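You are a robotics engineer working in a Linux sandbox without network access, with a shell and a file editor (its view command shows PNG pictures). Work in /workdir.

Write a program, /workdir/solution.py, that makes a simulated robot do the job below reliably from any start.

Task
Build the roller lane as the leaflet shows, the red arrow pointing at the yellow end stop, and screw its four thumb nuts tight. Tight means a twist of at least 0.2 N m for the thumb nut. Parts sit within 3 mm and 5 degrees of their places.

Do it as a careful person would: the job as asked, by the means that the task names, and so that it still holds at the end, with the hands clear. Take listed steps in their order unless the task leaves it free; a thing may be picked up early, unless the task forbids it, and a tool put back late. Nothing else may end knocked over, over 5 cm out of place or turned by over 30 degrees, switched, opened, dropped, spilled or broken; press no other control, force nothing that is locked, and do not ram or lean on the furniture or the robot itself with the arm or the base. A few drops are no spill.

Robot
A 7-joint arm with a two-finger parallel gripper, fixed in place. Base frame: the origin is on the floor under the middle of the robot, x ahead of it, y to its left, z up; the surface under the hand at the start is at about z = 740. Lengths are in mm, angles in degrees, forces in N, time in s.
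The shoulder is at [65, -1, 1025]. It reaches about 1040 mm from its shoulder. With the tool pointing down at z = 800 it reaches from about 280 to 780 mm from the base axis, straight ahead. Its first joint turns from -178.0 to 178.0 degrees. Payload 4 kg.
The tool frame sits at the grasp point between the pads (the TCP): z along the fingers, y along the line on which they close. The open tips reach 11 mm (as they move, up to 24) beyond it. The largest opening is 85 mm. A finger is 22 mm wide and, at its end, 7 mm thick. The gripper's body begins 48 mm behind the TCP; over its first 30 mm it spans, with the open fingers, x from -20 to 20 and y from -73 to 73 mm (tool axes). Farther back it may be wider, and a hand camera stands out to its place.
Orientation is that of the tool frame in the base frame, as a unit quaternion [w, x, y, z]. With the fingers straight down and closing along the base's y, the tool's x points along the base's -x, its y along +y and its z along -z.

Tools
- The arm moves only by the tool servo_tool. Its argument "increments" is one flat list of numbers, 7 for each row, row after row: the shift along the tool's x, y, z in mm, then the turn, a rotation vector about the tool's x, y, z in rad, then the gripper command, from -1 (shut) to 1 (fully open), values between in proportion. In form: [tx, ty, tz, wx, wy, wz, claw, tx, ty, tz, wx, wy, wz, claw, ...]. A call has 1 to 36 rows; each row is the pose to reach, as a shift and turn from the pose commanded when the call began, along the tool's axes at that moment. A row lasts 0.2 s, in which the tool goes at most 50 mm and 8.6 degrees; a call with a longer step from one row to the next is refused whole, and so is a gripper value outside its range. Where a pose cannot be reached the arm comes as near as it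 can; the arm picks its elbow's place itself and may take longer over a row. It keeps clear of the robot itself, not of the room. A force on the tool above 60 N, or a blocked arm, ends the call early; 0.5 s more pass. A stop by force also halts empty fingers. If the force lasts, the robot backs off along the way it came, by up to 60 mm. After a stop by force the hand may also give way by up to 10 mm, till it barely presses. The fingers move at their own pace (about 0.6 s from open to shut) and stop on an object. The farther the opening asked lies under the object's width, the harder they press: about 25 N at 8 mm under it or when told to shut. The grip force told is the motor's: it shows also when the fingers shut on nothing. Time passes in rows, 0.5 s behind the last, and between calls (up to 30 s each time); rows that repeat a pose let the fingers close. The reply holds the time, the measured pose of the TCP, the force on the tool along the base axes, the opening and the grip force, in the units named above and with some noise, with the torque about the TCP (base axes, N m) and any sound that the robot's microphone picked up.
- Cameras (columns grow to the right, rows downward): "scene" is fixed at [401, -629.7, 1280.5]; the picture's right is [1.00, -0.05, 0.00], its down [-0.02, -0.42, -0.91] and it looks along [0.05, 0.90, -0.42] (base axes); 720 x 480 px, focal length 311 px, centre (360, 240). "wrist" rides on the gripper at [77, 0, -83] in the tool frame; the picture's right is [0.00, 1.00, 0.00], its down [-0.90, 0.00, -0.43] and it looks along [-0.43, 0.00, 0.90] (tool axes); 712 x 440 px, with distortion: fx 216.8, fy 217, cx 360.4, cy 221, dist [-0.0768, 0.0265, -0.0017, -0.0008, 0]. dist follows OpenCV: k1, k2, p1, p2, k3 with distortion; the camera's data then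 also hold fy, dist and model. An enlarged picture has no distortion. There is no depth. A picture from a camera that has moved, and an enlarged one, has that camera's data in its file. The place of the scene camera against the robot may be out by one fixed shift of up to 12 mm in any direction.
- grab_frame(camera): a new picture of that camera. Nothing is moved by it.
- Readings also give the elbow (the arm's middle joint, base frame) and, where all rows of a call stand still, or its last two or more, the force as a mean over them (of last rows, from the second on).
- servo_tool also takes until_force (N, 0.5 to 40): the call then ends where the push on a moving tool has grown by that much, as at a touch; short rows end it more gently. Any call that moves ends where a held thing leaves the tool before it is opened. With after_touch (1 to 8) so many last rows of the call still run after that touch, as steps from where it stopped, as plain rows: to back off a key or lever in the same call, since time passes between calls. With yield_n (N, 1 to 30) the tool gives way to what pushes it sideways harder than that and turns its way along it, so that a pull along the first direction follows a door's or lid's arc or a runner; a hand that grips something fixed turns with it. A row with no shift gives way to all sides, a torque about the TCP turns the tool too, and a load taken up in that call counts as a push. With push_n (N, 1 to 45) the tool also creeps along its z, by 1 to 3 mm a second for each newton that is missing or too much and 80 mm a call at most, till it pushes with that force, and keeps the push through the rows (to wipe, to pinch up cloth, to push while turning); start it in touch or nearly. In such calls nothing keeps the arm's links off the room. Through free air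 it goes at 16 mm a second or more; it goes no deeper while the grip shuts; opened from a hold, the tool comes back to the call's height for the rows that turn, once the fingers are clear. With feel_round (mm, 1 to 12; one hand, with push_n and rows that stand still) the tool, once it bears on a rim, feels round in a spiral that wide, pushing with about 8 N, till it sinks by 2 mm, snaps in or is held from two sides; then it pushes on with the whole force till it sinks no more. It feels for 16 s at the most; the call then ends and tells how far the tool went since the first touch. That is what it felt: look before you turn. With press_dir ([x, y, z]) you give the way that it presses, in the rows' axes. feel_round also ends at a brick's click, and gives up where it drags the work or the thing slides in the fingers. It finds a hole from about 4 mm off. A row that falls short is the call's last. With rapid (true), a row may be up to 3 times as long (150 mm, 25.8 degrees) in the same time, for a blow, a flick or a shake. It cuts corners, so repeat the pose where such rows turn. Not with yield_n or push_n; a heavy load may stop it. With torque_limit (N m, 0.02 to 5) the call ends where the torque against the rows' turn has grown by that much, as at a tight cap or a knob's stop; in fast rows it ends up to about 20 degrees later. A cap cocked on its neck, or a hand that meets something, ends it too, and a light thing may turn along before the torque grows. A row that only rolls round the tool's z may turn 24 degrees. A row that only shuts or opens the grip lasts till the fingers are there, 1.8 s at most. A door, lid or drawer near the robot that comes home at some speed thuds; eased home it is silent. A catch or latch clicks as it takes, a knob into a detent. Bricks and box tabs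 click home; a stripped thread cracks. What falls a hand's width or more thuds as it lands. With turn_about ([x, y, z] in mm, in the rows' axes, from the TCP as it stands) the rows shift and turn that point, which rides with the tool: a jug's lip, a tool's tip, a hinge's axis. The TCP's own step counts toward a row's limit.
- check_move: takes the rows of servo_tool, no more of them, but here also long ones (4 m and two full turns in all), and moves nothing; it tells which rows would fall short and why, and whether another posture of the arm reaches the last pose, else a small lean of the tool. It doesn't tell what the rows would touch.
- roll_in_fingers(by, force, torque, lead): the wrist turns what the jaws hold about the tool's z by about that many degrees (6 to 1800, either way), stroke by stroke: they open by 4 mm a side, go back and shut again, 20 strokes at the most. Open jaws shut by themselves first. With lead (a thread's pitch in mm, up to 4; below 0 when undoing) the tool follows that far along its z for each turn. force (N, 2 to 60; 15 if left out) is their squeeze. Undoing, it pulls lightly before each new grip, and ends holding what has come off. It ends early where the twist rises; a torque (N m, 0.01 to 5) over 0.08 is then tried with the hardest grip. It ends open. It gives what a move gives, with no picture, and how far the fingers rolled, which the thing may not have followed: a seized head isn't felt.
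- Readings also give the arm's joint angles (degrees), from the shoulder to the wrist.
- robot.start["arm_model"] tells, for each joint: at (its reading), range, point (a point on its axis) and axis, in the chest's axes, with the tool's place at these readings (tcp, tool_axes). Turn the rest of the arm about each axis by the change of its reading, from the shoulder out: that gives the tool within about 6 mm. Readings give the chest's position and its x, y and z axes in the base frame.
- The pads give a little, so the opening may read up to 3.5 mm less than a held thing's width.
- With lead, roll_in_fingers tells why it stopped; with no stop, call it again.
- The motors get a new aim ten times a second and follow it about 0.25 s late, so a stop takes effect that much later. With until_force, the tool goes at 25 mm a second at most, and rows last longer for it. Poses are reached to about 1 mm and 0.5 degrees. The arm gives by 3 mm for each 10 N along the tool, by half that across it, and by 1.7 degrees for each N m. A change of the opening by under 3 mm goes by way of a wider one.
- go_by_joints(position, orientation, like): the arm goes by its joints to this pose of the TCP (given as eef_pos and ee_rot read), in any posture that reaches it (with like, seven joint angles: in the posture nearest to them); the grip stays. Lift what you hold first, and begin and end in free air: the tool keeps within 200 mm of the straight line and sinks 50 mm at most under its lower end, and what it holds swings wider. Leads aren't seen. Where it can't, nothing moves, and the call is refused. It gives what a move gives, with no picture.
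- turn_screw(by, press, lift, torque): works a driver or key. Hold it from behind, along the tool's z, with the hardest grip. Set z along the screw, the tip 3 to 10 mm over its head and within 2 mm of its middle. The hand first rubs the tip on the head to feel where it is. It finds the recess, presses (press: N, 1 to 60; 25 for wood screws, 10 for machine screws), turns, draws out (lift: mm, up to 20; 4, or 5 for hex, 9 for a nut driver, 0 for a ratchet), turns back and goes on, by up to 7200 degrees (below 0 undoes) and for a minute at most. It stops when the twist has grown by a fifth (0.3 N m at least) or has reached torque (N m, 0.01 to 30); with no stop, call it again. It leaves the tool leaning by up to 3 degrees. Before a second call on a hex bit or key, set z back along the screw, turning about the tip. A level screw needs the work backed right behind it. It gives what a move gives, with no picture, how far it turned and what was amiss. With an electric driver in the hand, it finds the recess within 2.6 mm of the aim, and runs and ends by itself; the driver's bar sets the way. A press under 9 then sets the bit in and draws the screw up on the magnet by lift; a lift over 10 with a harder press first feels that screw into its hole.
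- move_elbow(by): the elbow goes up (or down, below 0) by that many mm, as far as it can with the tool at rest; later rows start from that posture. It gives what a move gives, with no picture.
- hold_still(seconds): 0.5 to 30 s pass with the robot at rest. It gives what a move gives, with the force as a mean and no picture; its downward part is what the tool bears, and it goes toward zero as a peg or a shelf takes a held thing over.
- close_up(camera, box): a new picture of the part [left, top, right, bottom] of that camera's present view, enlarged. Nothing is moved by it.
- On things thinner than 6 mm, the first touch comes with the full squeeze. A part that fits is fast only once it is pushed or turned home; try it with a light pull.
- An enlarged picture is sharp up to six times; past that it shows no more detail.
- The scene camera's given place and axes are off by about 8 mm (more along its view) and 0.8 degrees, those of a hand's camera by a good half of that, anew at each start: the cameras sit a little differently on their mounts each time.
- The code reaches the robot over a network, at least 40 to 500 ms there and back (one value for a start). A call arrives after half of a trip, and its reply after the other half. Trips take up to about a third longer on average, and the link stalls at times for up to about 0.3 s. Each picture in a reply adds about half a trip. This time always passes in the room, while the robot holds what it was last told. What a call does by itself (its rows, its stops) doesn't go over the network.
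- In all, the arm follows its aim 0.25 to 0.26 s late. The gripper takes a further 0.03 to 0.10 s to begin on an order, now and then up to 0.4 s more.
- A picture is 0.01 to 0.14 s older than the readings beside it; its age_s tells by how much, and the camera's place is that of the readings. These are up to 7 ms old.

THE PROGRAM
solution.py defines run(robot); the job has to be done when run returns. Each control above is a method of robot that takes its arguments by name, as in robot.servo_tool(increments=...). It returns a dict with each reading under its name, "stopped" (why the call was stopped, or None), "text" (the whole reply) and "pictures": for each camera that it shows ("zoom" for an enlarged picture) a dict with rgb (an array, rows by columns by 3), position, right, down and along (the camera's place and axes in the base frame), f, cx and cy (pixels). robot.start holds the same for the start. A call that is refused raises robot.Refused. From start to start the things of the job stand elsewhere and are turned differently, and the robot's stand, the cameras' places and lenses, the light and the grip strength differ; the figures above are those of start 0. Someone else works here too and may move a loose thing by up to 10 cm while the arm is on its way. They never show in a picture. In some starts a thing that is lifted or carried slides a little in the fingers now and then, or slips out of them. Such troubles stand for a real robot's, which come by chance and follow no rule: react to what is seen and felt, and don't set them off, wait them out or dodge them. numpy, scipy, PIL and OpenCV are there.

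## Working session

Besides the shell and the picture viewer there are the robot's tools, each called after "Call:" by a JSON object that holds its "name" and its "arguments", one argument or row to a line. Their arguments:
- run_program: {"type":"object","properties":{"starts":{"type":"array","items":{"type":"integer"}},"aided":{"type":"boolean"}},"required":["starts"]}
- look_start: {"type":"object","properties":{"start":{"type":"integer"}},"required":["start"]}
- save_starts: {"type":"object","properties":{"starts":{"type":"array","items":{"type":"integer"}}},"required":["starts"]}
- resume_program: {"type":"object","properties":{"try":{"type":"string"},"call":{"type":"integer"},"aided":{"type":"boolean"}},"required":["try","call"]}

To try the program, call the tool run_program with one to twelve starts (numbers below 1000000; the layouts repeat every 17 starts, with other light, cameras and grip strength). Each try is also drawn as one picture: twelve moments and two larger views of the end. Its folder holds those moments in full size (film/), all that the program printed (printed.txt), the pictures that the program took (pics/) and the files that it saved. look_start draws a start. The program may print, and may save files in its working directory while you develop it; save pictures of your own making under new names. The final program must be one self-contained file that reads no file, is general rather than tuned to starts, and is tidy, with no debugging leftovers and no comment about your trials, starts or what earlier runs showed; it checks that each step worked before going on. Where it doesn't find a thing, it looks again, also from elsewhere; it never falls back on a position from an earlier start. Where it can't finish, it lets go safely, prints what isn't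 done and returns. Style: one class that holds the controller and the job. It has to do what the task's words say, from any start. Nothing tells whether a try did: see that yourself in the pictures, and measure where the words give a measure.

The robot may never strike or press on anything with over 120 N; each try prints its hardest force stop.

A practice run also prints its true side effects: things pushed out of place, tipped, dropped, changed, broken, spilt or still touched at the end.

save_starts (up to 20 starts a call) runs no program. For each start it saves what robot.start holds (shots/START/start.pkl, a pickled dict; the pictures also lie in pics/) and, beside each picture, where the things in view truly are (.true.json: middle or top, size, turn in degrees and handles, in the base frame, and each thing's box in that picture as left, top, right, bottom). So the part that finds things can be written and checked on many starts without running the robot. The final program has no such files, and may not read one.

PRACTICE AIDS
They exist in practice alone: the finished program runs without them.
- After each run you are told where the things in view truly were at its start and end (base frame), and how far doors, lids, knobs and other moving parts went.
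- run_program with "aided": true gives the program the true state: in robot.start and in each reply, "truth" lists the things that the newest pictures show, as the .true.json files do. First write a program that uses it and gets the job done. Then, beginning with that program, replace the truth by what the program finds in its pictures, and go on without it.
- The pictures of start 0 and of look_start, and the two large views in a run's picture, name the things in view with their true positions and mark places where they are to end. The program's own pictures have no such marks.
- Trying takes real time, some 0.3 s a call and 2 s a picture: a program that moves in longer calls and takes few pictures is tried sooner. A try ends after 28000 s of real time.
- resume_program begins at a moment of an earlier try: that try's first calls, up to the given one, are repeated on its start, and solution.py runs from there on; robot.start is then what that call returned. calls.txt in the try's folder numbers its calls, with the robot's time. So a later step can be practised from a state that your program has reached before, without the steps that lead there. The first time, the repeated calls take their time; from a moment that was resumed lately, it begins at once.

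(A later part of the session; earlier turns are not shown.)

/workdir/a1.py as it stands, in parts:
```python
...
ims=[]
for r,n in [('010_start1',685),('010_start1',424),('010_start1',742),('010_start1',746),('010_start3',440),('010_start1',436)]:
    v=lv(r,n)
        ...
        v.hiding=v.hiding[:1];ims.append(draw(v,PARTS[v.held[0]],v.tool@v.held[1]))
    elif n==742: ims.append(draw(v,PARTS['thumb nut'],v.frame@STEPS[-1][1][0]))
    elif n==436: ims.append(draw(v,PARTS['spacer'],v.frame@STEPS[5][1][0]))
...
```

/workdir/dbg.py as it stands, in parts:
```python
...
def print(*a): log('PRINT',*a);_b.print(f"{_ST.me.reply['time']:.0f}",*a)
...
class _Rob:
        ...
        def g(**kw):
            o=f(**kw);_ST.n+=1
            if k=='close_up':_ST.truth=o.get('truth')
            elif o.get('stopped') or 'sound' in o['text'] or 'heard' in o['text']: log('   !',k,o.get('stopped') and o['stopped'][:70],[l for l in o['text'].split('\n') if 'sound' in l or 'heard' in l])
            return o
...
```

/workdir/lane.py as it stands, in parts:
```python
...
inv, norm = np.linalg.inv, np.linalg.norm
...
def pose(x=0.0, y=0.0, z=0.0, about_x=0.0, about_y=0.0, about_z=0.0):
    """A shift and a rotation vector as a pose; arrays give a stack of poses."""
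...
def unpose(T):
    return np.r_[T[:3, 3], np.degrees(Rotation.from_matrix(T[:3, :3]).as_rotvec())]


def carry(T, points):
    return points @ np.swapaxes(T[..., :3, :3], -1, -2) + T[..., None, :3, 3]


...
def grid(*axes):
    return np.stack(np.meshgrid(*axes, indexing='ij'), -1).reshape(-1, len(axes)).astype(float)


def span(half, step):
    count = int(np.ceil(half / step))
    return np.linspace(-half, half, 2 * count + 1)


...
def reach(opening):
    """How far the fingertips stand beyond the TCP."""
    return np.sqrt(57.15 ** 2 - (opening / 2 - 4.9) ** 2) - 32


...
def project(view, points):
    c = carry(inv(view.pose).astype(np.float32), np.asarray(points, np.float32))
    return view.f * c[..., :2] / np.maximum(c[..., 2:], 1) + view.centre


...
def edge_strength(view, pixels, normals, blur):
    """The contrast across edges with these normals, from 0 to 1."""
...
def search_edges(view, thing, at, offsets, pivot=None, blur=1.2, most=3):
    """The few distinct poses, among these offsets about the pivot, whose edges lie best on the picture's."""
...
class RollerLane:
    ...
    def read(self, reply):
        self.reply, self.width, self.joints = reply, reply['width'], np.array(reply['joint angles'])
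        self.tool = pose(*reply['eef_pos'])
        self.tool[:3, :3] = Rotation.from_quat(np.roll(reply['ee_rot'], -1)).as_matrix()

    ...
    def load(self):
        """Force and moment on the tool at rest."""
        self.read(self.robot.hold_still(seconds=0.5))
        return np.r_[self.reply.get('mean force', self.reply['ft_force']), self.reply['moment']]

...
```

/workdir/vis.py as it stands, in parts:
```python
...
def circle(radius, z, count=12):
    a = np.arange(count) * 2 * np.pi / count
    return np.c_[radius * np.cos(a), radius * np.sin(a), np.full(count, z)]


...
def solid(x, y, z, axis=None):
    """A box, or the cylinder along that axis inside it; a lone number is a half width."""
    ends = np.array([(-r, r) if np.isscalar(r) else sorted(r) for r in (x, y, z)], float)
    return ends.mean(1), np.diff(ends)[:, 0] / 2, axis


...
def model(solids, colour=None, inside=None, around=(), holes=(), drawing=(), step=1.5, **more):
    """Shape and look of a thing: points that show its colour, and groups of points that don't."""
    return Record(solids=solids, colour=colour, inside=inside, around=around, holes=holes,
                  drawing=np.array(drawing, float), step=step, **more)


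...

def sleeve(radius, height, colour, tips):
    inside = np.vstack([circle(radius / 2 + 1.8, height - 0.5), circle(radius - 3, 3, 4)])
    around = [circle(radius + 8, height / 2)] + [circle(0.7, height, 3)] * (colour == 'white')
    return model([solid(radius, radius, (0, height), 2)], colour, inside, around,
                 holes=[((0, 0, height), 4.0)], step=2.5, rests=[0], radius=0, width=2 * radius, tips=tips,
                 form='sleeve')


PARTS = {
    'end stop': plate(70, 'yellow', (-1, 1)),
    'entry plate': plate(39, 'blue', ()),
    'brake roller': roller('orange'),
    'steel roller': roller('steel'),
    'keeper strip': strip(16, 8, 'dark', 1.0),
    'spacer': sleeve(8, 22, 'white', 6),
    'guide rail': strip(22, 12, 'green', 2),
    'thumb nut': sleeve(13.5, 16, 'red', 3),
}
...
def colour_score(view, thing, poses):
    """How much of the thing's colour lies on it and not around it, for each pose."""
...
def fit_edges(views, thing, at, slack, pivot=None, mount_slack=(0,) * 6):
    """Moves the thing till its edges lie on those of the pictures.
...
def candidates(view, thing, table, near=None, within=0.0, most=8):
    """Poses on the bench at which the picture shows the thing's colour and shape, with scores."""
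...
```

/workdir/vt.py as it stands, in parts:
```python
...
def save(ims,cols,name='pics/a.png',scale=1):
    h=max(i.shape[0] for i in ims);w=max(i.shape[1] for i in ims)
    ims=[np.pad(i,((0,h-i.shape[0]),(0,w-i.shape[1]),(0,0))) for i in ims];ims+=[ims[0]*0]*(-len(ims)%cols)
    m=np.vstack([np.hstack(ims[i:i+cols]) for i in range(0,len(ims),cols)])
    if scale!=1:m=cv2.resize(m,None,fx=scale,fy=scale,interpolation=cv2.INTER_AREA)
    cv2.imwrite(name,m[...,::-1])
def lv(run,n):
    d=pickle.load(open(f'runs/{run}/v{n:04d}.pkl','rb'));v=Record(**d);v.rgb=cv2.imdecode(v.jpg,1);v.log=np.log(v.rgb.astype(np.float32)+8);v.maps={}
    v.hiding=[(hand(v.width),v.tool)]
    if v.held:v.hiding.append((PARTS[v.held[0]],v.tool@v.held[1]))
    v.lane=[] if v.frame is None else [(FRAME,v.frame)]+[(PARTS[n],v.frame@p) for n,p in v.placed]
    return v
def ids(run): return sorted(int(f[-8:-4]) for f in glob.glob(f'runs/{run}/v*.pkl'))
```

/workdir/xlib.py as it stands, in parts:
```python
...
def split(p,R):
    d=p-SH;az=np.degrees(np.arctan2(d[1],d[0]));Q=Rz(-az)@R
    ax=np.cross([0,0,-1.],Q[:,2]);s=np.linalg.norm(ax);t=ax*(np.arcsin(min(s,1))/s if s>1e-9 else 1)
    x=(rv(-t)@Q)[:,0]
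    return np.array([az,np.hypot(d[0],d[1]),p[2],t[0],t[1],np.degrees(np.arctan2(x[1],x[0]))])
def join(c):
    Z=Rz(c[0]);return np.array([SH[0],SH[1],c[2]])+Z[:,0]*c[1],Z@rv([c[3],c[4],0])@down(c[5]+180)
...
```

View /workdir/pics/a.png

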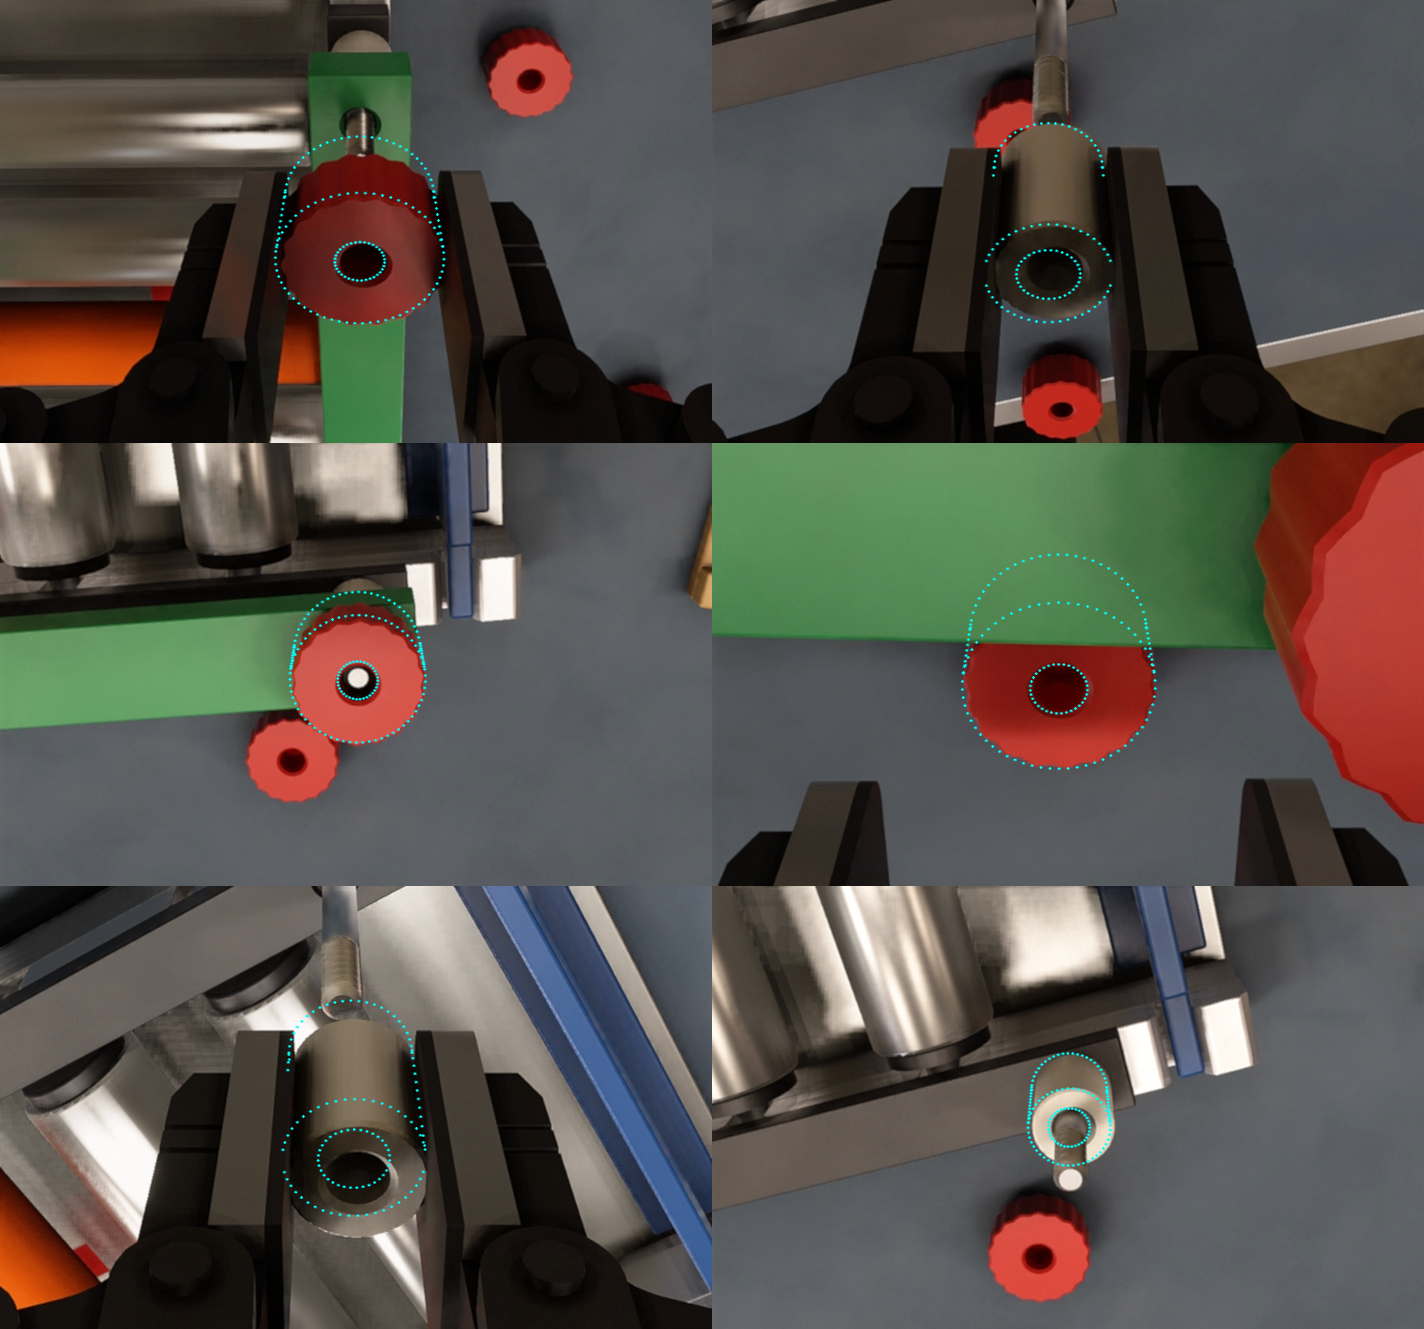

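```bash
cd /workdir && cat > a2.py <<'EOF'
from vt import *
ims=[]
for r,n in [('010_start1',685),('010_start1',505),('010_start1',677),('010_start1',416)]:
    v=lv(r,n)
    if v.held: T=v.tool@v.held[1];name=v.held[0]
    elif n==677: T=pose(328.4,-141.1,739.6);name='thumb nut'
    else: T=pose(384.3,75.4,739.6);name='spacer'
    c=project(v,carry(T,np.array([[0,0,9.]])))[0].astype(int)
    im=np.pad(v.rgb,((200,200),(200,200),(0,0)))[c[1]+70:c[1]+330,c[0]+70:c[0]+330]
    im=(255*(im/255)**0.6).astype(np.uint8)
    ims.append(cv2.resize(im,None,fx=2.5,fy=2.5,interpolation=cv2.INTER_CUBIC))
save(ims,2)
# radial profile of edge strength on candidate rings
import collections
acc=collections.defaultdict(list)
for r in ['010_start1','010_start2','010_start3']:
    log=open(f'runs/{r}/log.txt').read().split('\n')
    for l in log:
        if ' hold ' in l:
            n=int(l.split()[2]);v=lv(r,n);name=v.held[0]
            if name not in('spacer','thumb nut') or n==440:continue
            T=v.tool@v.held[1];H=22 if name=='spacer' else 16;R=8 if H==22 else 13.5
            # centre on the top ring first
            best=None
            a=np.radians(np.arange(0,360,6));u=np.c_[np.cos(a),np.sin(a),0*a];t=np.c_[-np.sin(a),np.cos(a),0*a]
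            def es(rad,z,d,sel=slice(None)):
                P=carry(pose(*d)@T,u*rad+(0,0,z))[sel];p=project(v,P);q=project(v,carry(pose(*d)@T,u*rad+t*.1+(0,0,z))[sel])-p;q/=norm(q,axis=1)[:,None]
                return edge_strength(v,p,q[:,::-1]*(1,-1),1).mean()
            rs=np.arange(3,R+1,.2)
            ds=grid(span(1.5,.25),span(1.5,.25),[0])
            sc=[max(es(x,H,d) for x in rs[-12:])+max(es(x,H,d) for x in rs[:12:2]) for d in ds];d=ds[np.argmax(sc)]
            acc[name].append([es(x,H,d) for x in rs])
            eye=(inv(T)@v.pose)[:3,3];sel=u@(eye/norm(eye[:2]))>0.6
            acc[name+'z'].append([es(R-.2,z,d,sel) for z in np.arange(-2,H+2,.5)])
for k,a in acc.items():
    a=np.mean(a,0);xs=np.arange(-2,30,.5) if k.endswith('z') else np.arange(3,20,.2)
    print(k,' '.join(f'{x:.1f}:{y*100:.0f}' for x,y in zip(xs,a)))
EOF
time python a2.py
```

```text
spacer 3.0:27 3.2:28 3.4:30 3.6:30 3.8:35 4.0:48 4.2:55 4.4:55 4.6:43 4.8:26 5.0:14 5.2:11 5.4:9 5.6:10 5.8:11 6.0:11 6.2:10 6.4:10 6.6:11 6.8:13 7.0:17 7.2:31 7.4:53 7.6:59 7.8:51 8.0:33 8.2:25 8.4:23 8.6:22 8.8:17
spacerz -2.0:8 -1.5:10 -1.0:16 -0.5:41 0.0:54 0.5:37 1.0:18 1.5:15 2.0:7 2.5:4 3.0:4 3.5:4 4.0:4 4.5:4 5.0:5 5.5:6 6.0:7 6.5:7 7.0:6 7.5:5 8.0:3 8.5:2 9.0:1 9.5:1 10.0:0 10.5:1 11.0:1 11.5:0 12.0:0 12.5:1 13.0:1 13.5:1 14.0:1 14.5:1 15.0:1 15.5:1 16.0:1 16.5:1 17.0:0 17.5:1 18.0:1 18.5:1 19.0:1 19.5:0 20.0:2 20.5:5 21.0:24 21.5:16 22.0:46 22.5:36 23.0:20 23.5:17
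thumb nut 3.0:26 3.2:29 3.4:32 3.6:34 3.8:38 4.0:44 4.2:59 4.4:70 4.6:75 4.8:70 5.0:50 5.2:21 5.4:10 5.6:6 5.8:4 6.0:3 6.2:3 6.4:3 6.6:3 6.8:3 7.0:3 7.2:3 7.4:3 7.6:3 7.8:3 8.0:3 8.2:3 8.4:4 8.6:4 8.8:4 9.0:4 9.2:4 9.4:5 9.6:5 9.8:5 10.0:6 10.2:6 10.4:6 10.6:7 10.8:7 11.0:7 11.2:8 11.4:8 11.6:8 11.8:9 12.0:13 12.2:20 12.4:31 12.6:44 12.8:55 13.0:58 13.2:53 13.4:45 13.6:36 13.8:29 14.0:24 14.2:19 14.4:15
thumb nutz -2.0:7 -1.5:6 -1.0:7 -0.5:6 0.0:6 0.5:5 1.0:6 1.5:9 2.0:10 2.5:13 3.0:26 3.5:49 4.0:65 4.5:62 5.0:43 5.5:25 6.0:10 6.5:3 7.0:1 7.5:1 8.0:1 8.5:2 9.0:3 9.5:3 10.0:2 10.5:3 11.0:4 11.5:3 12.0:3 12.5:4 13.0:3 13.5:3 14.0:5 14.5:12 15.0:25 15.5:32 16.0:46 16.5:52 17.0:39 17.5:23
real	0m11.085s
user	0m10.895s
sys	0m0.165s
```

View /workdir/pics/a.png

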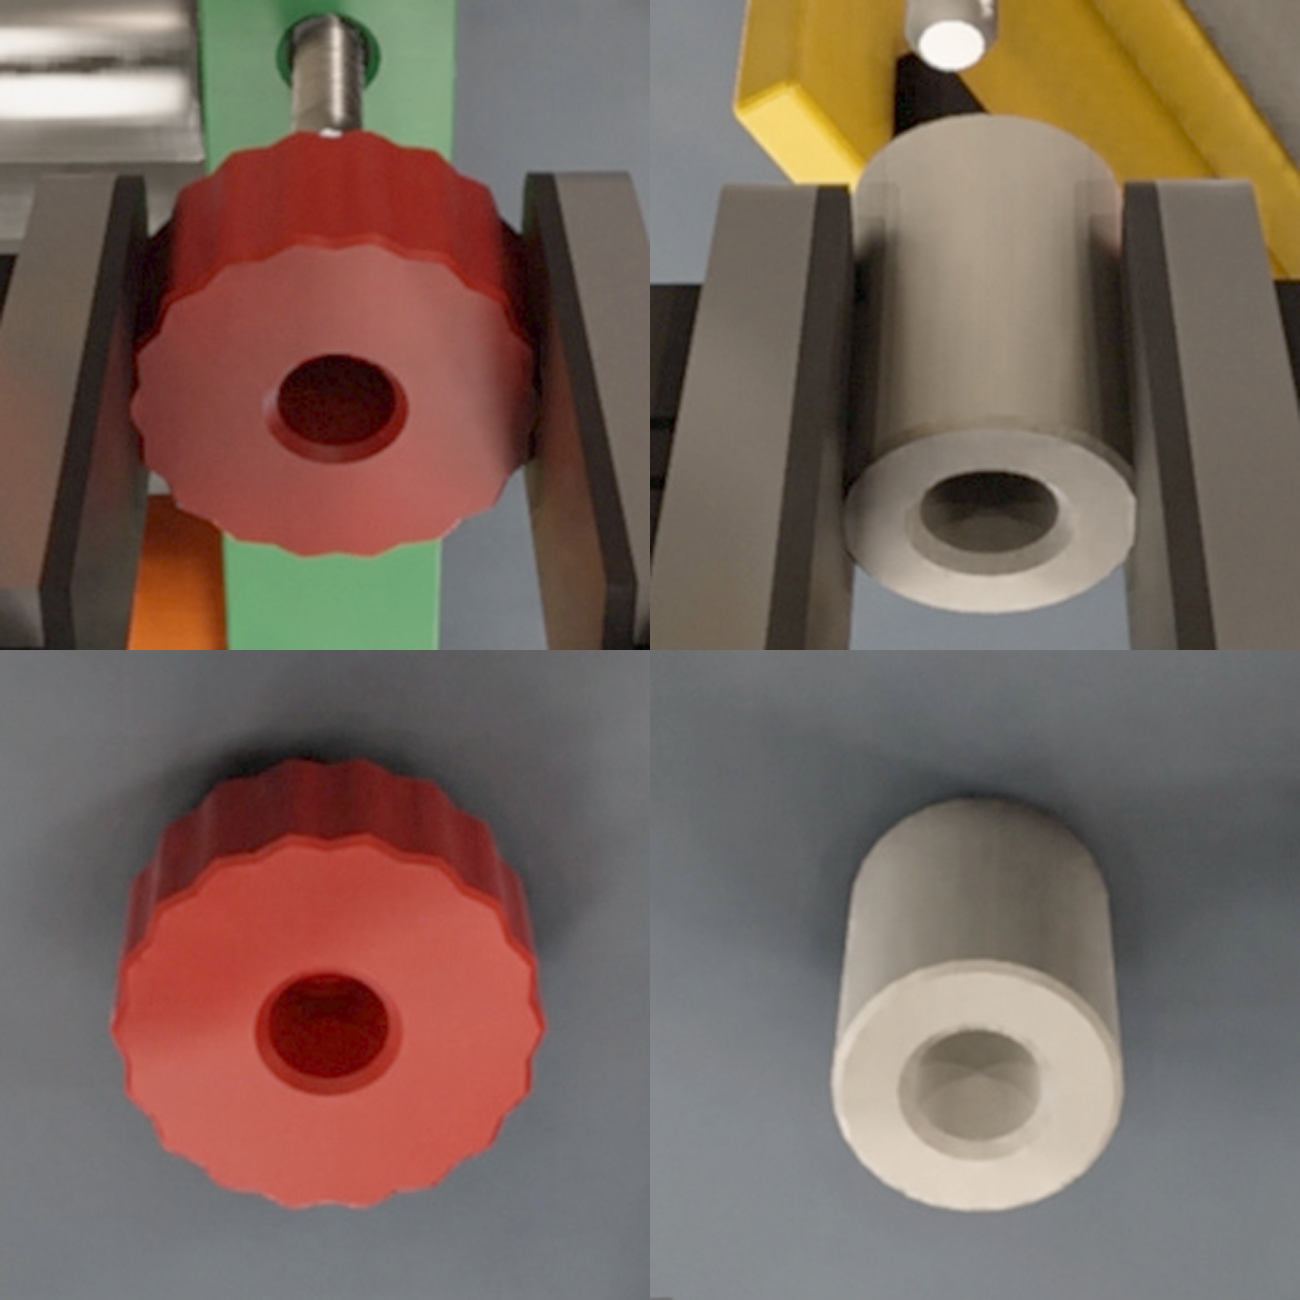

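```bash
cd /workdir && python - <<'EOF'
s=open('vis.py').read()
old=s[s.index("def sleeve("):s.index("PARTS = {")]
new='''def sleeve(solids, hole, colour, width, tips):
    middle, (radius, _, half), _ = solids[0]
    top = middle[2] + half
    inside = np.vstack([circle((radius + hole) / 2, top - 0.5), circle(radius - 3, middle[2] - half + 3, 4)])
    around = [circle(radius + 8, top / 2)] + [circle(0.7, top, 3)] * (colour == 'white')
    return model(solids, colour, inside, around, holes=[((0, 0, top), hole)], step=2.5, rests=[0], radius=0,
                 width=width, tips=tips, form='sleeve')


'''
s=s.replace(old,new)
s=s.replace("sleeve(8, 22, 'white', 6)","sleeve([solid(7.75, 7.75, (0, 22), 2)], 4.3, 'white', 16, 6)")
s=s.replace("sleeve(13.5, 16, 'red', 3)","sleeve([solid(13.05, 13.05, (4, 16), 2), solid(8, 8, (0, 4), 2)], 4.55, 'red', 27, 3)")
open('vis.py','w').write(s)
EOF
cat > a3.py <<'EOF'
from vt import *
r='010_start3';ims=[]
I=[i for i in ids(r) if 453<=i<=472]
for n in I:
    v=lv(r,n);P=np.array([[273,-45,751.]]);p=project(v,P)[0]
    if (p>0).all() and (p<v.size).all():
        th_=PARTS['spacer'];c=candidates(v,th_,v.table)
        print(n,p,colour_score(v,th_,pose(273,-45,739.4)),[(round(s,2),a[:2,3].round()) for s,a in c[:5]],fit_edges([v],th_,pose(273,-45,739.4),[4,4,0,0,0,0])[1])
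        im=v.rgb.copy();cv2.circle(im,tuple(p.astype(int).tolist()),25,(255,0,255),1);ims.append(im)
save(ims[:6],2)
EOF
python a3.py
```

```text
453 [275.82 386.81] -0.0625 [(0.74, array([ 570., -312.])), (0.67, array([ 392., -306.])), (0.37, array([263., -62.])), (0.38, array([ 559., -351.])), (0.33, array([ 396., -345.]))] 0.13179480217933945
457 [340.41 355.41] 0.3622887 [(0.83, array([ 547., -339.])), (0.67, array([ 371., -334.])), (0.67, array([379.,  -7.])), (0.51, array([385.,  26.])), (0.48, array([552.,  21.]))] 0.4194166005649687
459 [329.   391.27] 0.35028997 [(0.82, array([ 547., -338.])), (0.75, array([ 370., -333.])), (0.63, array([379., -11.])), (0.52, array([385.,  25.])), (0.45, array([269.,  41.]))] 0.49427559051076814
461 [414.93 369.28] 0.0 [(0.82, array([379., -45.])), (0.52, array([383., -23.])), (0.48, array([385.,  -2.])), (0.47, array([410.,  10.])), (0.5, array([ 545., -376.]))] 0.2994222469283385
463 [476.47 418.83] 0.0 [(0.85, array([378., -45.])), (0.49, array([681., -55.])), (0.51, array([383., -23.])), (0.44, array([268.,  28.])), (0.45, array([682., -76.]))] 0.2864847090787971
465 [466.66 419.34] 0.0 [(0.45, array([263., 102.])), (0.35, array([369., 492.])), (0.34, array([406., 492.])), (0.37, array([532., 491.])), (0.34, array([450., 492.]))] 0.0
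```

View /workdir/pics/a.png

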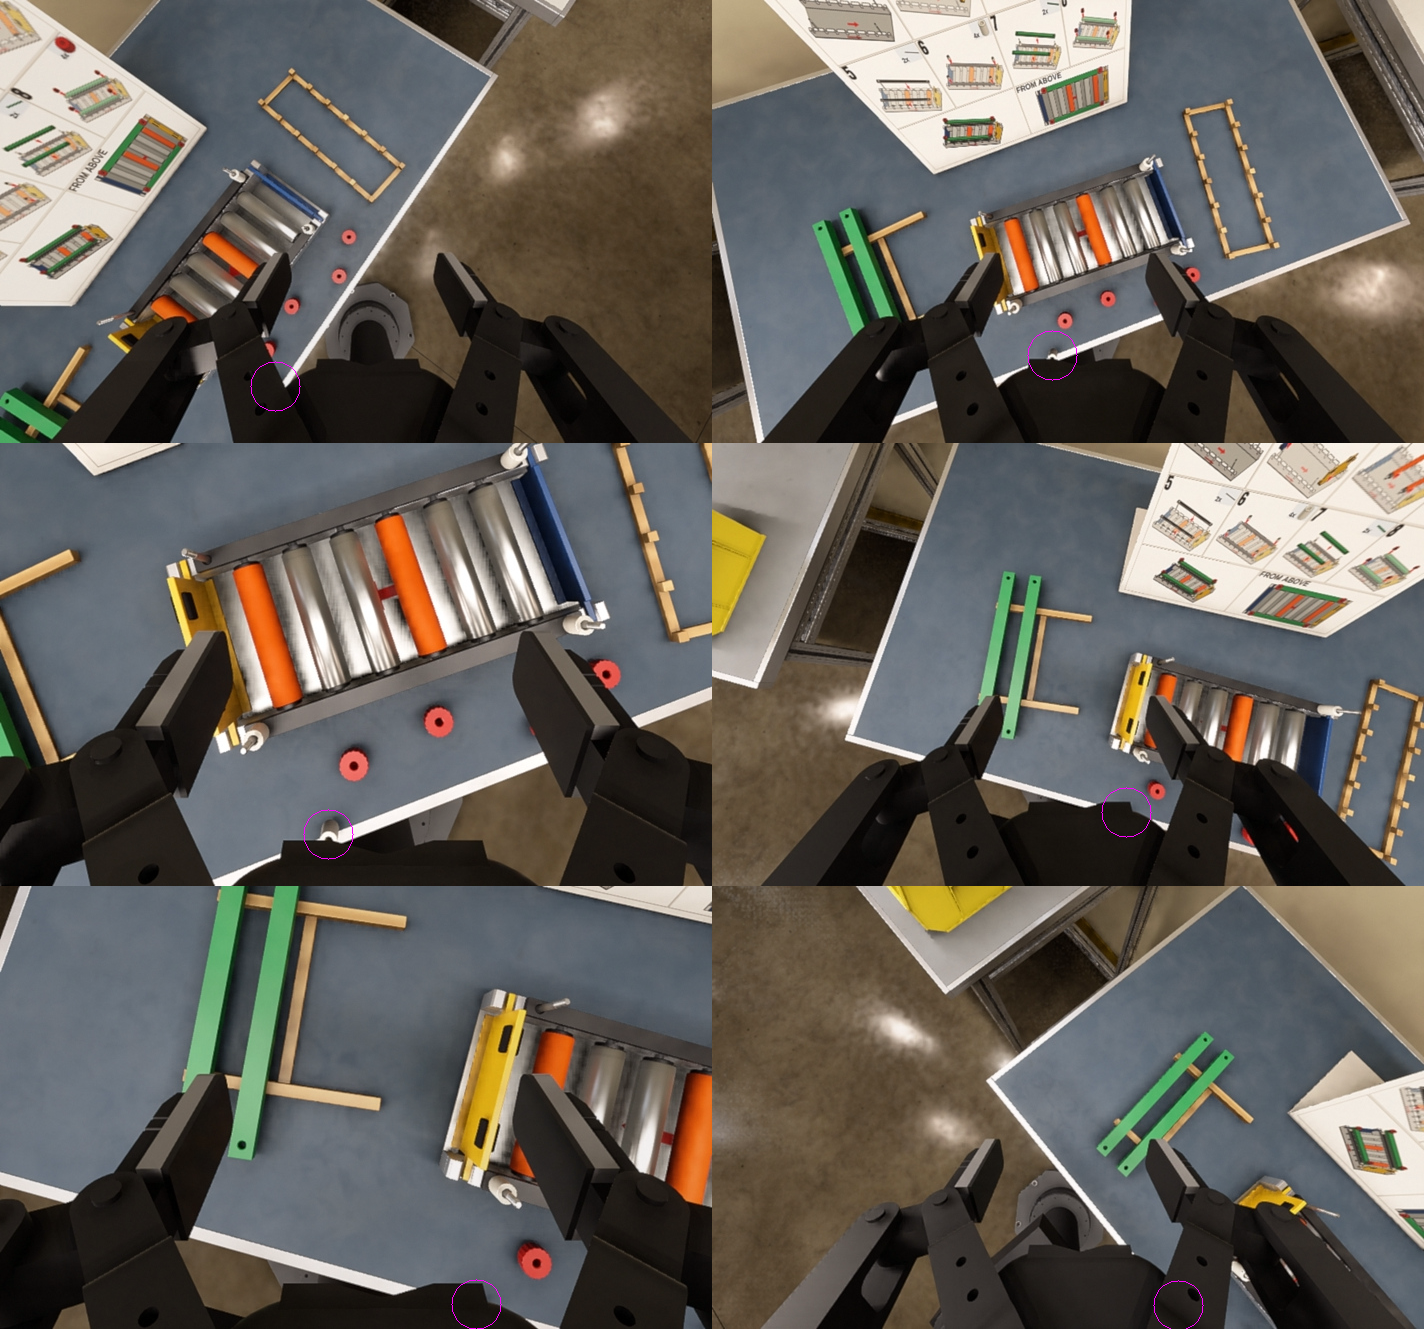

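```bash
cd /workdir && ls runs/010_start2/film runs/010_start3/film | head -40; python -c "
import cv2,glob,numpy as np
f=sorted(glob.glob('runs/010_start2/film/*'));g=sorted(glob.glob('runs/010_start3/film/*'))
ims=[cv2.imread(x) for x in (f[2],g[2],g[3],f[9])];print([i.shape for i in ims])
cv2.imwrite('pics/a.png',np.vstack([np.hstack(ims[:2]),np.hstack(ims[2:])]))"
```

```text
runs/010_start2/film:
00_0s.png
01_46s.png
02_115s.png
03_168s.png
04_235s.png
05_324s.png
06_506s.png
07_692s.png
08_898s.png
09_1052s.png
10_1229s.png
11_1375s.png

runs/010_start3/film:
00_0s.png
01_30s.png
02_92s.png
03_125s.png
04_178s.png
05_228s.png
06_291s.png
07_370s.png
08_457s.png
09_596s.png
10_740s.png
11_904s.png
[(400, 640, 3), (400, 640, 3), (400, 640, 3), (400, 640, 3)]
```

View /workdir/pics/a.png

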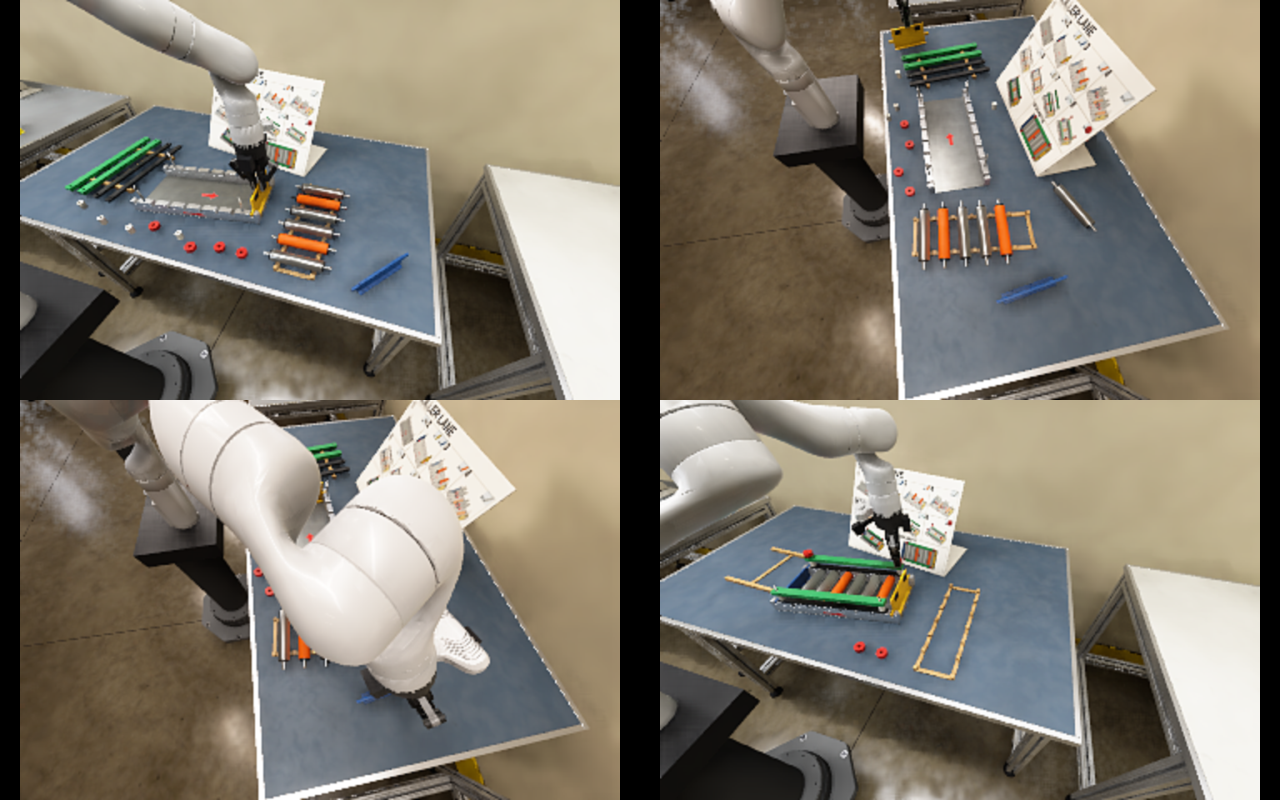

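```bash
cd /workdir && python -c "
import pickle,glob,numpy as np
for s in range(0,17):
    try:d=pickle.load(open(f'shots/{s}/start.pkl','rb'))
    except Exception as e: continue
    p=np.array(d['pictures']['scene']['position']);print(s,p.round(),'az',round(np.degrees(np.arctan2(p[1],p[0]-60))),'r',round(np.hypot(p[1],p[0]-60)),'chest',d['chest position'])
"; python -c "
import cv2
im=cv2.imread('runs/010_start1/film.png')[600:,:640];cv2.imwrite('pics/a.png',im)"; ls runs/010_start1/film
```

```text
0 [ 401. -630. 1280.] az -62 r 716 chest [-0.0, 0.0, 1024.8]
1 [  59. -637. 1434.] az -90 r 637 chest [-0.1, -0.1, 1025.0]
2 [  65. -646. 1274.] az -90 r 646 chest [-0.0, 0.0, 1024.8]
3 [ 402. -640. 1270.] az -62 r 726 chest [-0.1, 0.0, 1024.7]
4 [ 230. -490. 1273.] az -71 r 518 chest [-0.1, -0.0, 1024.9]
5 [  61.  496. 1431.] az 90 r 496 chest [0.0, -0.0, 1024.9]
6 [ 224.  646. 1428.] az 76 r 667 chest [-0.0, 0.1, 1024.8]
7 [ 218.  642. 1429.] az 76 r 661 chest [-0.0, 0.1, 1024.6]
8 [ 397.  493. 1269.] az 56 r 597 chest [0.0, -0.1, 1024.8]
9 [ 405. -642. 1430.] az -62 r 728 chest [0.1, -0.0, 1024.8]
10 [  64.  492. 1435.] az 89 r 492 chest [-0.1, 0.1, 1024.9]
11 [ 392.  642. 1431.] az 63 r 723 chest [0.1, -0.1, 1024.8]
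12 [ 396.  643. 1429.] az 62 r 725 chest [0.3, -0.1, 1025.0]
13 [ 395.  499. 1428.] az 56 r 601 chest [-0.1, 0.0, 1024.9]
14 [ 228. -642. 1271.] az -75 r 664 chest [0.0, 0.1, 1024.6]
15 [  64.  641. 1435.] az 90 r 641 chest [0.0, -0.1, 1024.9]
16 [  56.  648. 1428.] az 90 r 648 chest [0.0, 0.2, 1024.9]
00_0s.png
01_59s.png
02_130s.png
03_203s.png
04_322s.png
05_449s.png
06_691s.png
07_901s.png
08_1110s.png
09_1367s.png
10_1598s.png
11_1895s.png
```

```bash
cd /workdir && cat > a4.py <<'EOF'
from vt import *
ims=[]
for r in ['010_start1','010_start2']:
    I=ids(r)[:15]
    for n in (I[0],I[12]): ims.append(lv(r,n).rgb)
ims.append(cv2.imread('shots/1/pics/000_scene.png')[...,::-1] if glob.glob('shots/1/pics/000_scene.png') else ims[0])
ims.append(cv2.imread('runs/010_start1/film/00_0s.png')[...,::-1])
save(ims,2,scale=0.85)
EOF
python a4.py
```

```text
(no output)
```

View /workdir/pics/a.png

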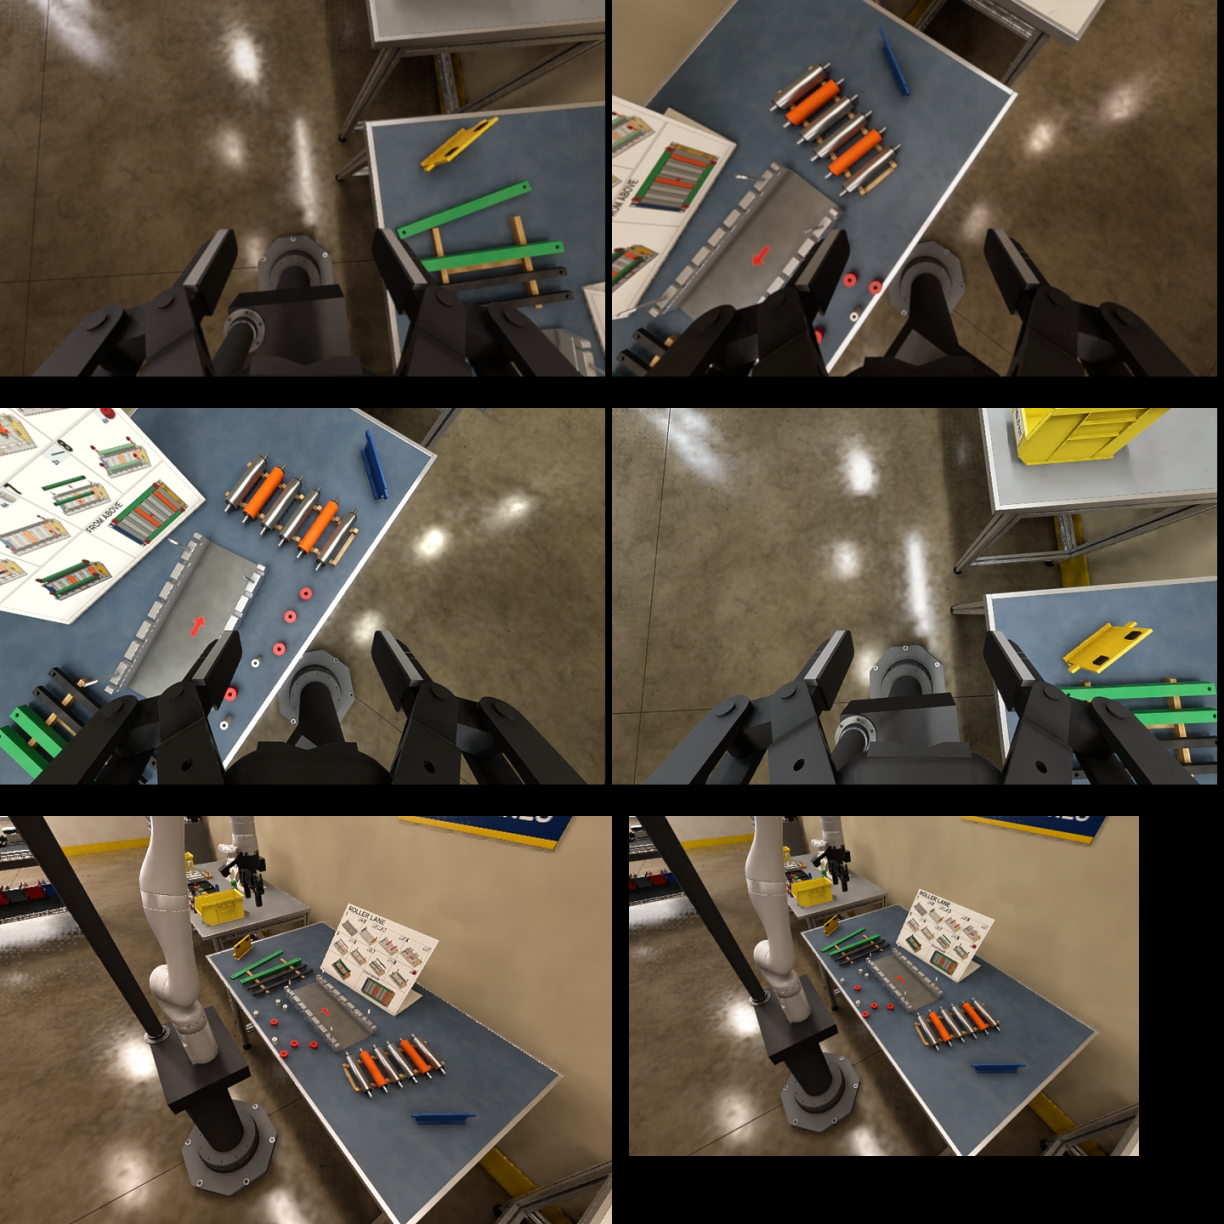

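```bash
cd /workdir && cat > a5.py <<'EOF'
from vt import *
import re,collections
runs=sys.argv[1:] or ['010_start1','010_start2','010_start3']
def mh(v):
    name,H=v.held;thing=PARTS[name];long=bool(thing.radius);v.hiding=v.hiding[:1]
    pads=v.tool@pose(z=reach(v.width)-6)
    offsets=grid(span(9,1),[0],span(6,1),[0],span(4*long,1),[0])
    g=search_edges(v,thing,v.tool@H,offsets,pads,0.7)+[v.tool@H]
    fits=[fit_edges([v],thing,a,[2,0.3,1,0,long,0.1*long],pads) for a in g]
    out=[(round(c,2),unpose(inv(pads)@a@inv(v.tool@H)@pads)[[0,2,4]].round(1)) for a,c,_ in fits]
    return out
rows=collections.defaultdict(list)
for r in runs:
    for l in open(f'runs/{r}/log.txt'):
        if ' hold ' in l:
            n=int(l.split()[2]);v=lv(r,n);o=mh(v);m=re.search(r'TRUE-off (\[.*?\])',l)
            b=max(o,key=lambda x:x[0])
            rows[v.held[0]].append(f"{r[-6:]} {n} best {b} nominal {o[-1]} true {m and m.group(1)}".replace('array',''))
for k in rows:
    print(k);print('\n'.join(rows[k]))
EOF
time python a5.py
```

```text
end stop
start1 56 best (0.78, ([ 0.4, -1.1,  0.7])) nominal (0.77, ([ 0.4, -0.5,  0.5])) true [ 1.4 -0.1 -0.4]
start2 55 best (0.81, ([-0.4, -0.2,  0.4])) nominal (0.79, ([-0.4, -0.2,  0.3])) true [ 0.3 -0.6 -0.7]
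start3 55 best (0.78, ([ 0. , -5.3,  0.3])) nominal (0.74, ([-0. , -0.3,  0.3])) true [ 0.1 0.1 -0.9]
entry plate
start1 77 best (0.68, ([-0.2,  5.9,  2.6])) nominal (0.66, ([0.5, 0.9, 0.3])) true [ 1.3 -0. -0.7]
start2 79 best (0.74, ([ 1. ,  5.4, -1.7])) nominal (0.72, ([-0.1,  0.3,  0.2])) true [ 1.2 0.2 -0.3]
start3 113 best (0.7, ([ 1.8,  0.8, -1.9])) nominal (0.69, ([ 0.6, -0.4,  0. ])) true [ 0.9 -0. -2.1]
brake roller
start1 99 best (0.68, ([-1. ,  2.4, -1.4])) nominal (0.66, ([-0.4,  0.4, -0.1])) true [ 0.4 0.4 -0.8]
start1 120 best (0.69, ([-0.8,  0.3,  0.4])) nominal (0.69, ([-0.8, -0.1,  0.6])) true [0.5 0.3 0.3]
start2 101 best (0.72, ([0.2, 0.4, 0.4])) nominal (0.72, ([0.2, 0.4, 0.4])) true [ 0.7 0.4 -0.5]
start2 124 best (0.79, ([0.3, 0.8, 1.4])) nominal (0.79, ([0.3, 1. , 1.5])) true [ 1.1 0. -0.2]
start3 137 best (0.71, ([-0.5,  0.3,  0.4])) nominal (0.71, ([-0.5,  0.3,  0.4])) true [ 0.4 -0.6 -0.4]
start3 158 best (0.72, ([-0.7,  0.6,  0.8])) nominal (0.72, ([-0.7,  0.6,  0.8])) true [ 0.1 0.3 -0.4]
steel roller
start1 141 best (0.64, ([-0.8,  0.7, -0.2])) nominal (0.63, ([-0.7,  0.4, -0.1])) true [ 0.3 -0. 0. ]
start1 164 best (0.65, ([-0.2, -0.6,  0.7])) nominal (0.63, ([-0.4, -0.2,  0.3])) true [ 0.9 -0. -0.9]
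start1 186 best (0.64, ([-0.5,  0.2,  0.6])) nominal (0.64, ([-0.5,  0.2,  0.6])) true [ 1.1 -0.3 0.7]
start1 233 best (0.6, ([-1. ,  1.9, -0.4])) nominal (0.6, ([-0.4, -0.2,  0.6])) true [ 1. -0.5 -0.6]
start2 146 best (0.7, ([-0.1,  0.1,  0.4])) nominal (0.7, ([-0.1,  0.1,  0.4])) true [ 0.5 -0.3 0.1]
start2 167 best (0.68, ([0.3, 0.2, 0.6])) nominal (0.68, ([0.3, 0.2, 0.6])) true [ 0.7 -0.3 -0.3]
start2 190 best (0.75, ([-0.6,  0.4,  0.9])) nominal (0.75, ([-0.5,  0.3,  0.8])) true [0.6 0.8 0.1]
start2 242 best (0.67, ([-0.7, -0.3,  0.6])) nominal (0.67, ([-0.7, -0.3,  0.6])) true [-0.2 0.3 -1. ]
start3 206 best (0.67, ([-0.4,  0.3,  0.6])) nominal (0.67, ([-0.4,  0.3,  0.6])) true [ 0.7 -0.1 -0.7]
start3 228 best (0.65, ([-1.1,  1.5, -0.8])) nominal (0.65, ([-0.8, -0.1,  0.6])) true [-0.1 0.2 -0.7]
start3 250 best (0.67, ([-2.5,  1.6,  0.4])) nominal (0.67, ([-2.3,  0.9,  0.8])) true [-1.2 0.3 1.4]
start3 282 best (0.74, ([ 1.6, -0.6, -2.2])) nominal (0.7, ([-0.5, -0.1,  0.2])) true [ 0.5 0.5 -0.6]
keeper strip
start1 264 best (0.71, ([ 1.5,  0.8, -0.3])) nominal (0.71, ([ 1.4,  0.8, -0.3])) true [ 0.7 0.3 -0.4]
start1 320 best (0.7, ([ 1. ,  0.5, -0.2])) nominal (0.7, ([ 1. ,  0.5, -0.2])) true [ 0.5 0.2 -0.7]
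start1 382 best (0.73, ([ 1.4,  1.3, -0.6])) nominal (0.72, ([ 1.1,  0.6, -0.4])) true [ 0.7 0.2 -0.5]
start2 282 best (0.78, ([ 0.7,  2.2, -0.2])) nominal (0.78, ([ 0.6,  0.6, -0.9])) true [-0.2 -0.5 -0.2]
start2 317 best (0.82, ([ 0.6,  1.1, -0.9])) nominal (0.82, ([ 0.5,  0.5, -1. ])) true [-0.2 -0.3 -0.6]
start3 314 best (0.73, ([1.1, 4.3, 0.7])) nominal (0.72, ([ 0.8,  0.5, -0.9])) true [ 0.1 0. -0.3]
start3 346 best (0.77, ([ 0.4, -0.8, -1.4])) nominal (0.77, ([ 0.3,  0.3, -0.7])) true [ 0.3 0.4 -1.3]
spacer
start1 424 best (0.57, ([-0. ,  0.2,  0. ])) nominal (0.57, ([-0. ,  0.2,  0. ])) true [ 0.9 0.3 -0.4]
start1 460 best (0.61, ([-0.7, -0.1,  0. ])) nominal (0.61, ([-0.7, -0.1,  0. ])) true [ 0.6 -0.1 -0.1]
start1 484 best (0.63, ([-0.7, -0.1,  0. ])) nominal (0.63, ([-0.6, -0.2,  0. ])) true [ 0.5 0.5 -1.3]
start1 505 best (0.7, ([ 0.1, -0.1,  0. ])) nominal (0.7, ([ 0.1, -0.1,  0. ])) true [ 0.9 -0.5 -0.7]
start2 362 best (0.62, ([-2.4,  2. , -0. ])) nominal (0.62, ([-0.7, -0.2, -0. ])) true [-0.1 0.5 -1.1]
start2 386 best (0.71, ([-2.8,  2.4, -0. ])) nominal (0.68, ([-0.7, -0. , -0. ])) true [-0.2 0.4 -0.6]
start2 407 best (0.69, ([-1.2,  0.2, -0. ])) nominal (0.69, ([-1.1,  0.1, -0. ])) true [-0.7 0.3 -0.9]
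start2 438 best (0.69, ([-1.9,  0.8,  0. ])) nominal (0.69, ([-1.2, -0. ,  0. ])) true [-0.9 -0.5 -0.8]
start3 385 best (0.66, ([ 0.1, -0. , -0. ])) nominal (0.66, ([ 0.1, -0. , -0. ])) true [ 0.2 0.3 -0.7]
start3 406 best (0.69, ([-1.5,  1.4,  0. ])) nominal (0.69, ([-0.5,  0.1,  0. ])) true [ 0.8 0.3 -1.2]
start3 440 best (0.62, ([-2.6, -0.9, -0. ])) nominal (0.62, ([-2.6, -0.9, -0. ])) true [ 0. -0.6 -4.1]
guide rail
start1 536 best (0.69, ([ 1.3,  1. , -0.1])) nominal (0.69, ([ 1.3,  1. , -0.1])) true [ 1. 0.6 -0.1]
start1 621 best (0.7, ([0.8, 0.7, 0.5])) nominal (0.7, ([0.7, 0.8, 0.4])) true None
start2 460 best (0.8, ([ 0.9,  1.5, -0.6])) nominal (0.8, ([ 0.7,  0.7, -0.6])) true [ 0.4 0.1 -1. ]
start2 522 best (0.79, ([0.4, 3.2, 0.8])) nominal (0.78, ([ 0.2,  0.6, -0.5])) true None
thumb nut
start1 685 best (0.69, ([-0.8, -0.1,  0. ])) nominal (0.69, ([-0.8, -0.1,  0. ])) true None
start1 792 best (0.63, ([-0.9, -0.2,  0. ])) nominal (0.63, ([-0.8, -0.3,  0. ])) true None
start1 865 best (0.65, ([-0.8, -0.2, -0. ])) nominal (0.65, ([-0.7, -0.3, -0. ])) true None
start1 936 best (0.61, ([-0.8, -0.9, -0. ])) nominal (0.61, ([-1.1, -0.5, -0. ])) true None
start2 561 best (0.75, ([-1.3,  1.1,  0. ])) nominal (0.72, ([-0.6,  0.1,  0. ])) true None
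start2 637 best (0.76, ([-0.6,  0.3, -0. ])) nominal (0.76, ([-0.6,  0.3, -0. ])) true None
start2 709 best (0.77, ([-0.9,  0.6, -0. ])) nominal (0.77, ([-0.5,  0.2, -0. ])) true None
start2 779 best (0.78, ([-0.9,  0.9,  0. ])) nominal (0.78, ([-0.5,  0.4,  0. ])) true None
real	0m10.012s
user	0m9.688s
sys	0m0.537s
```

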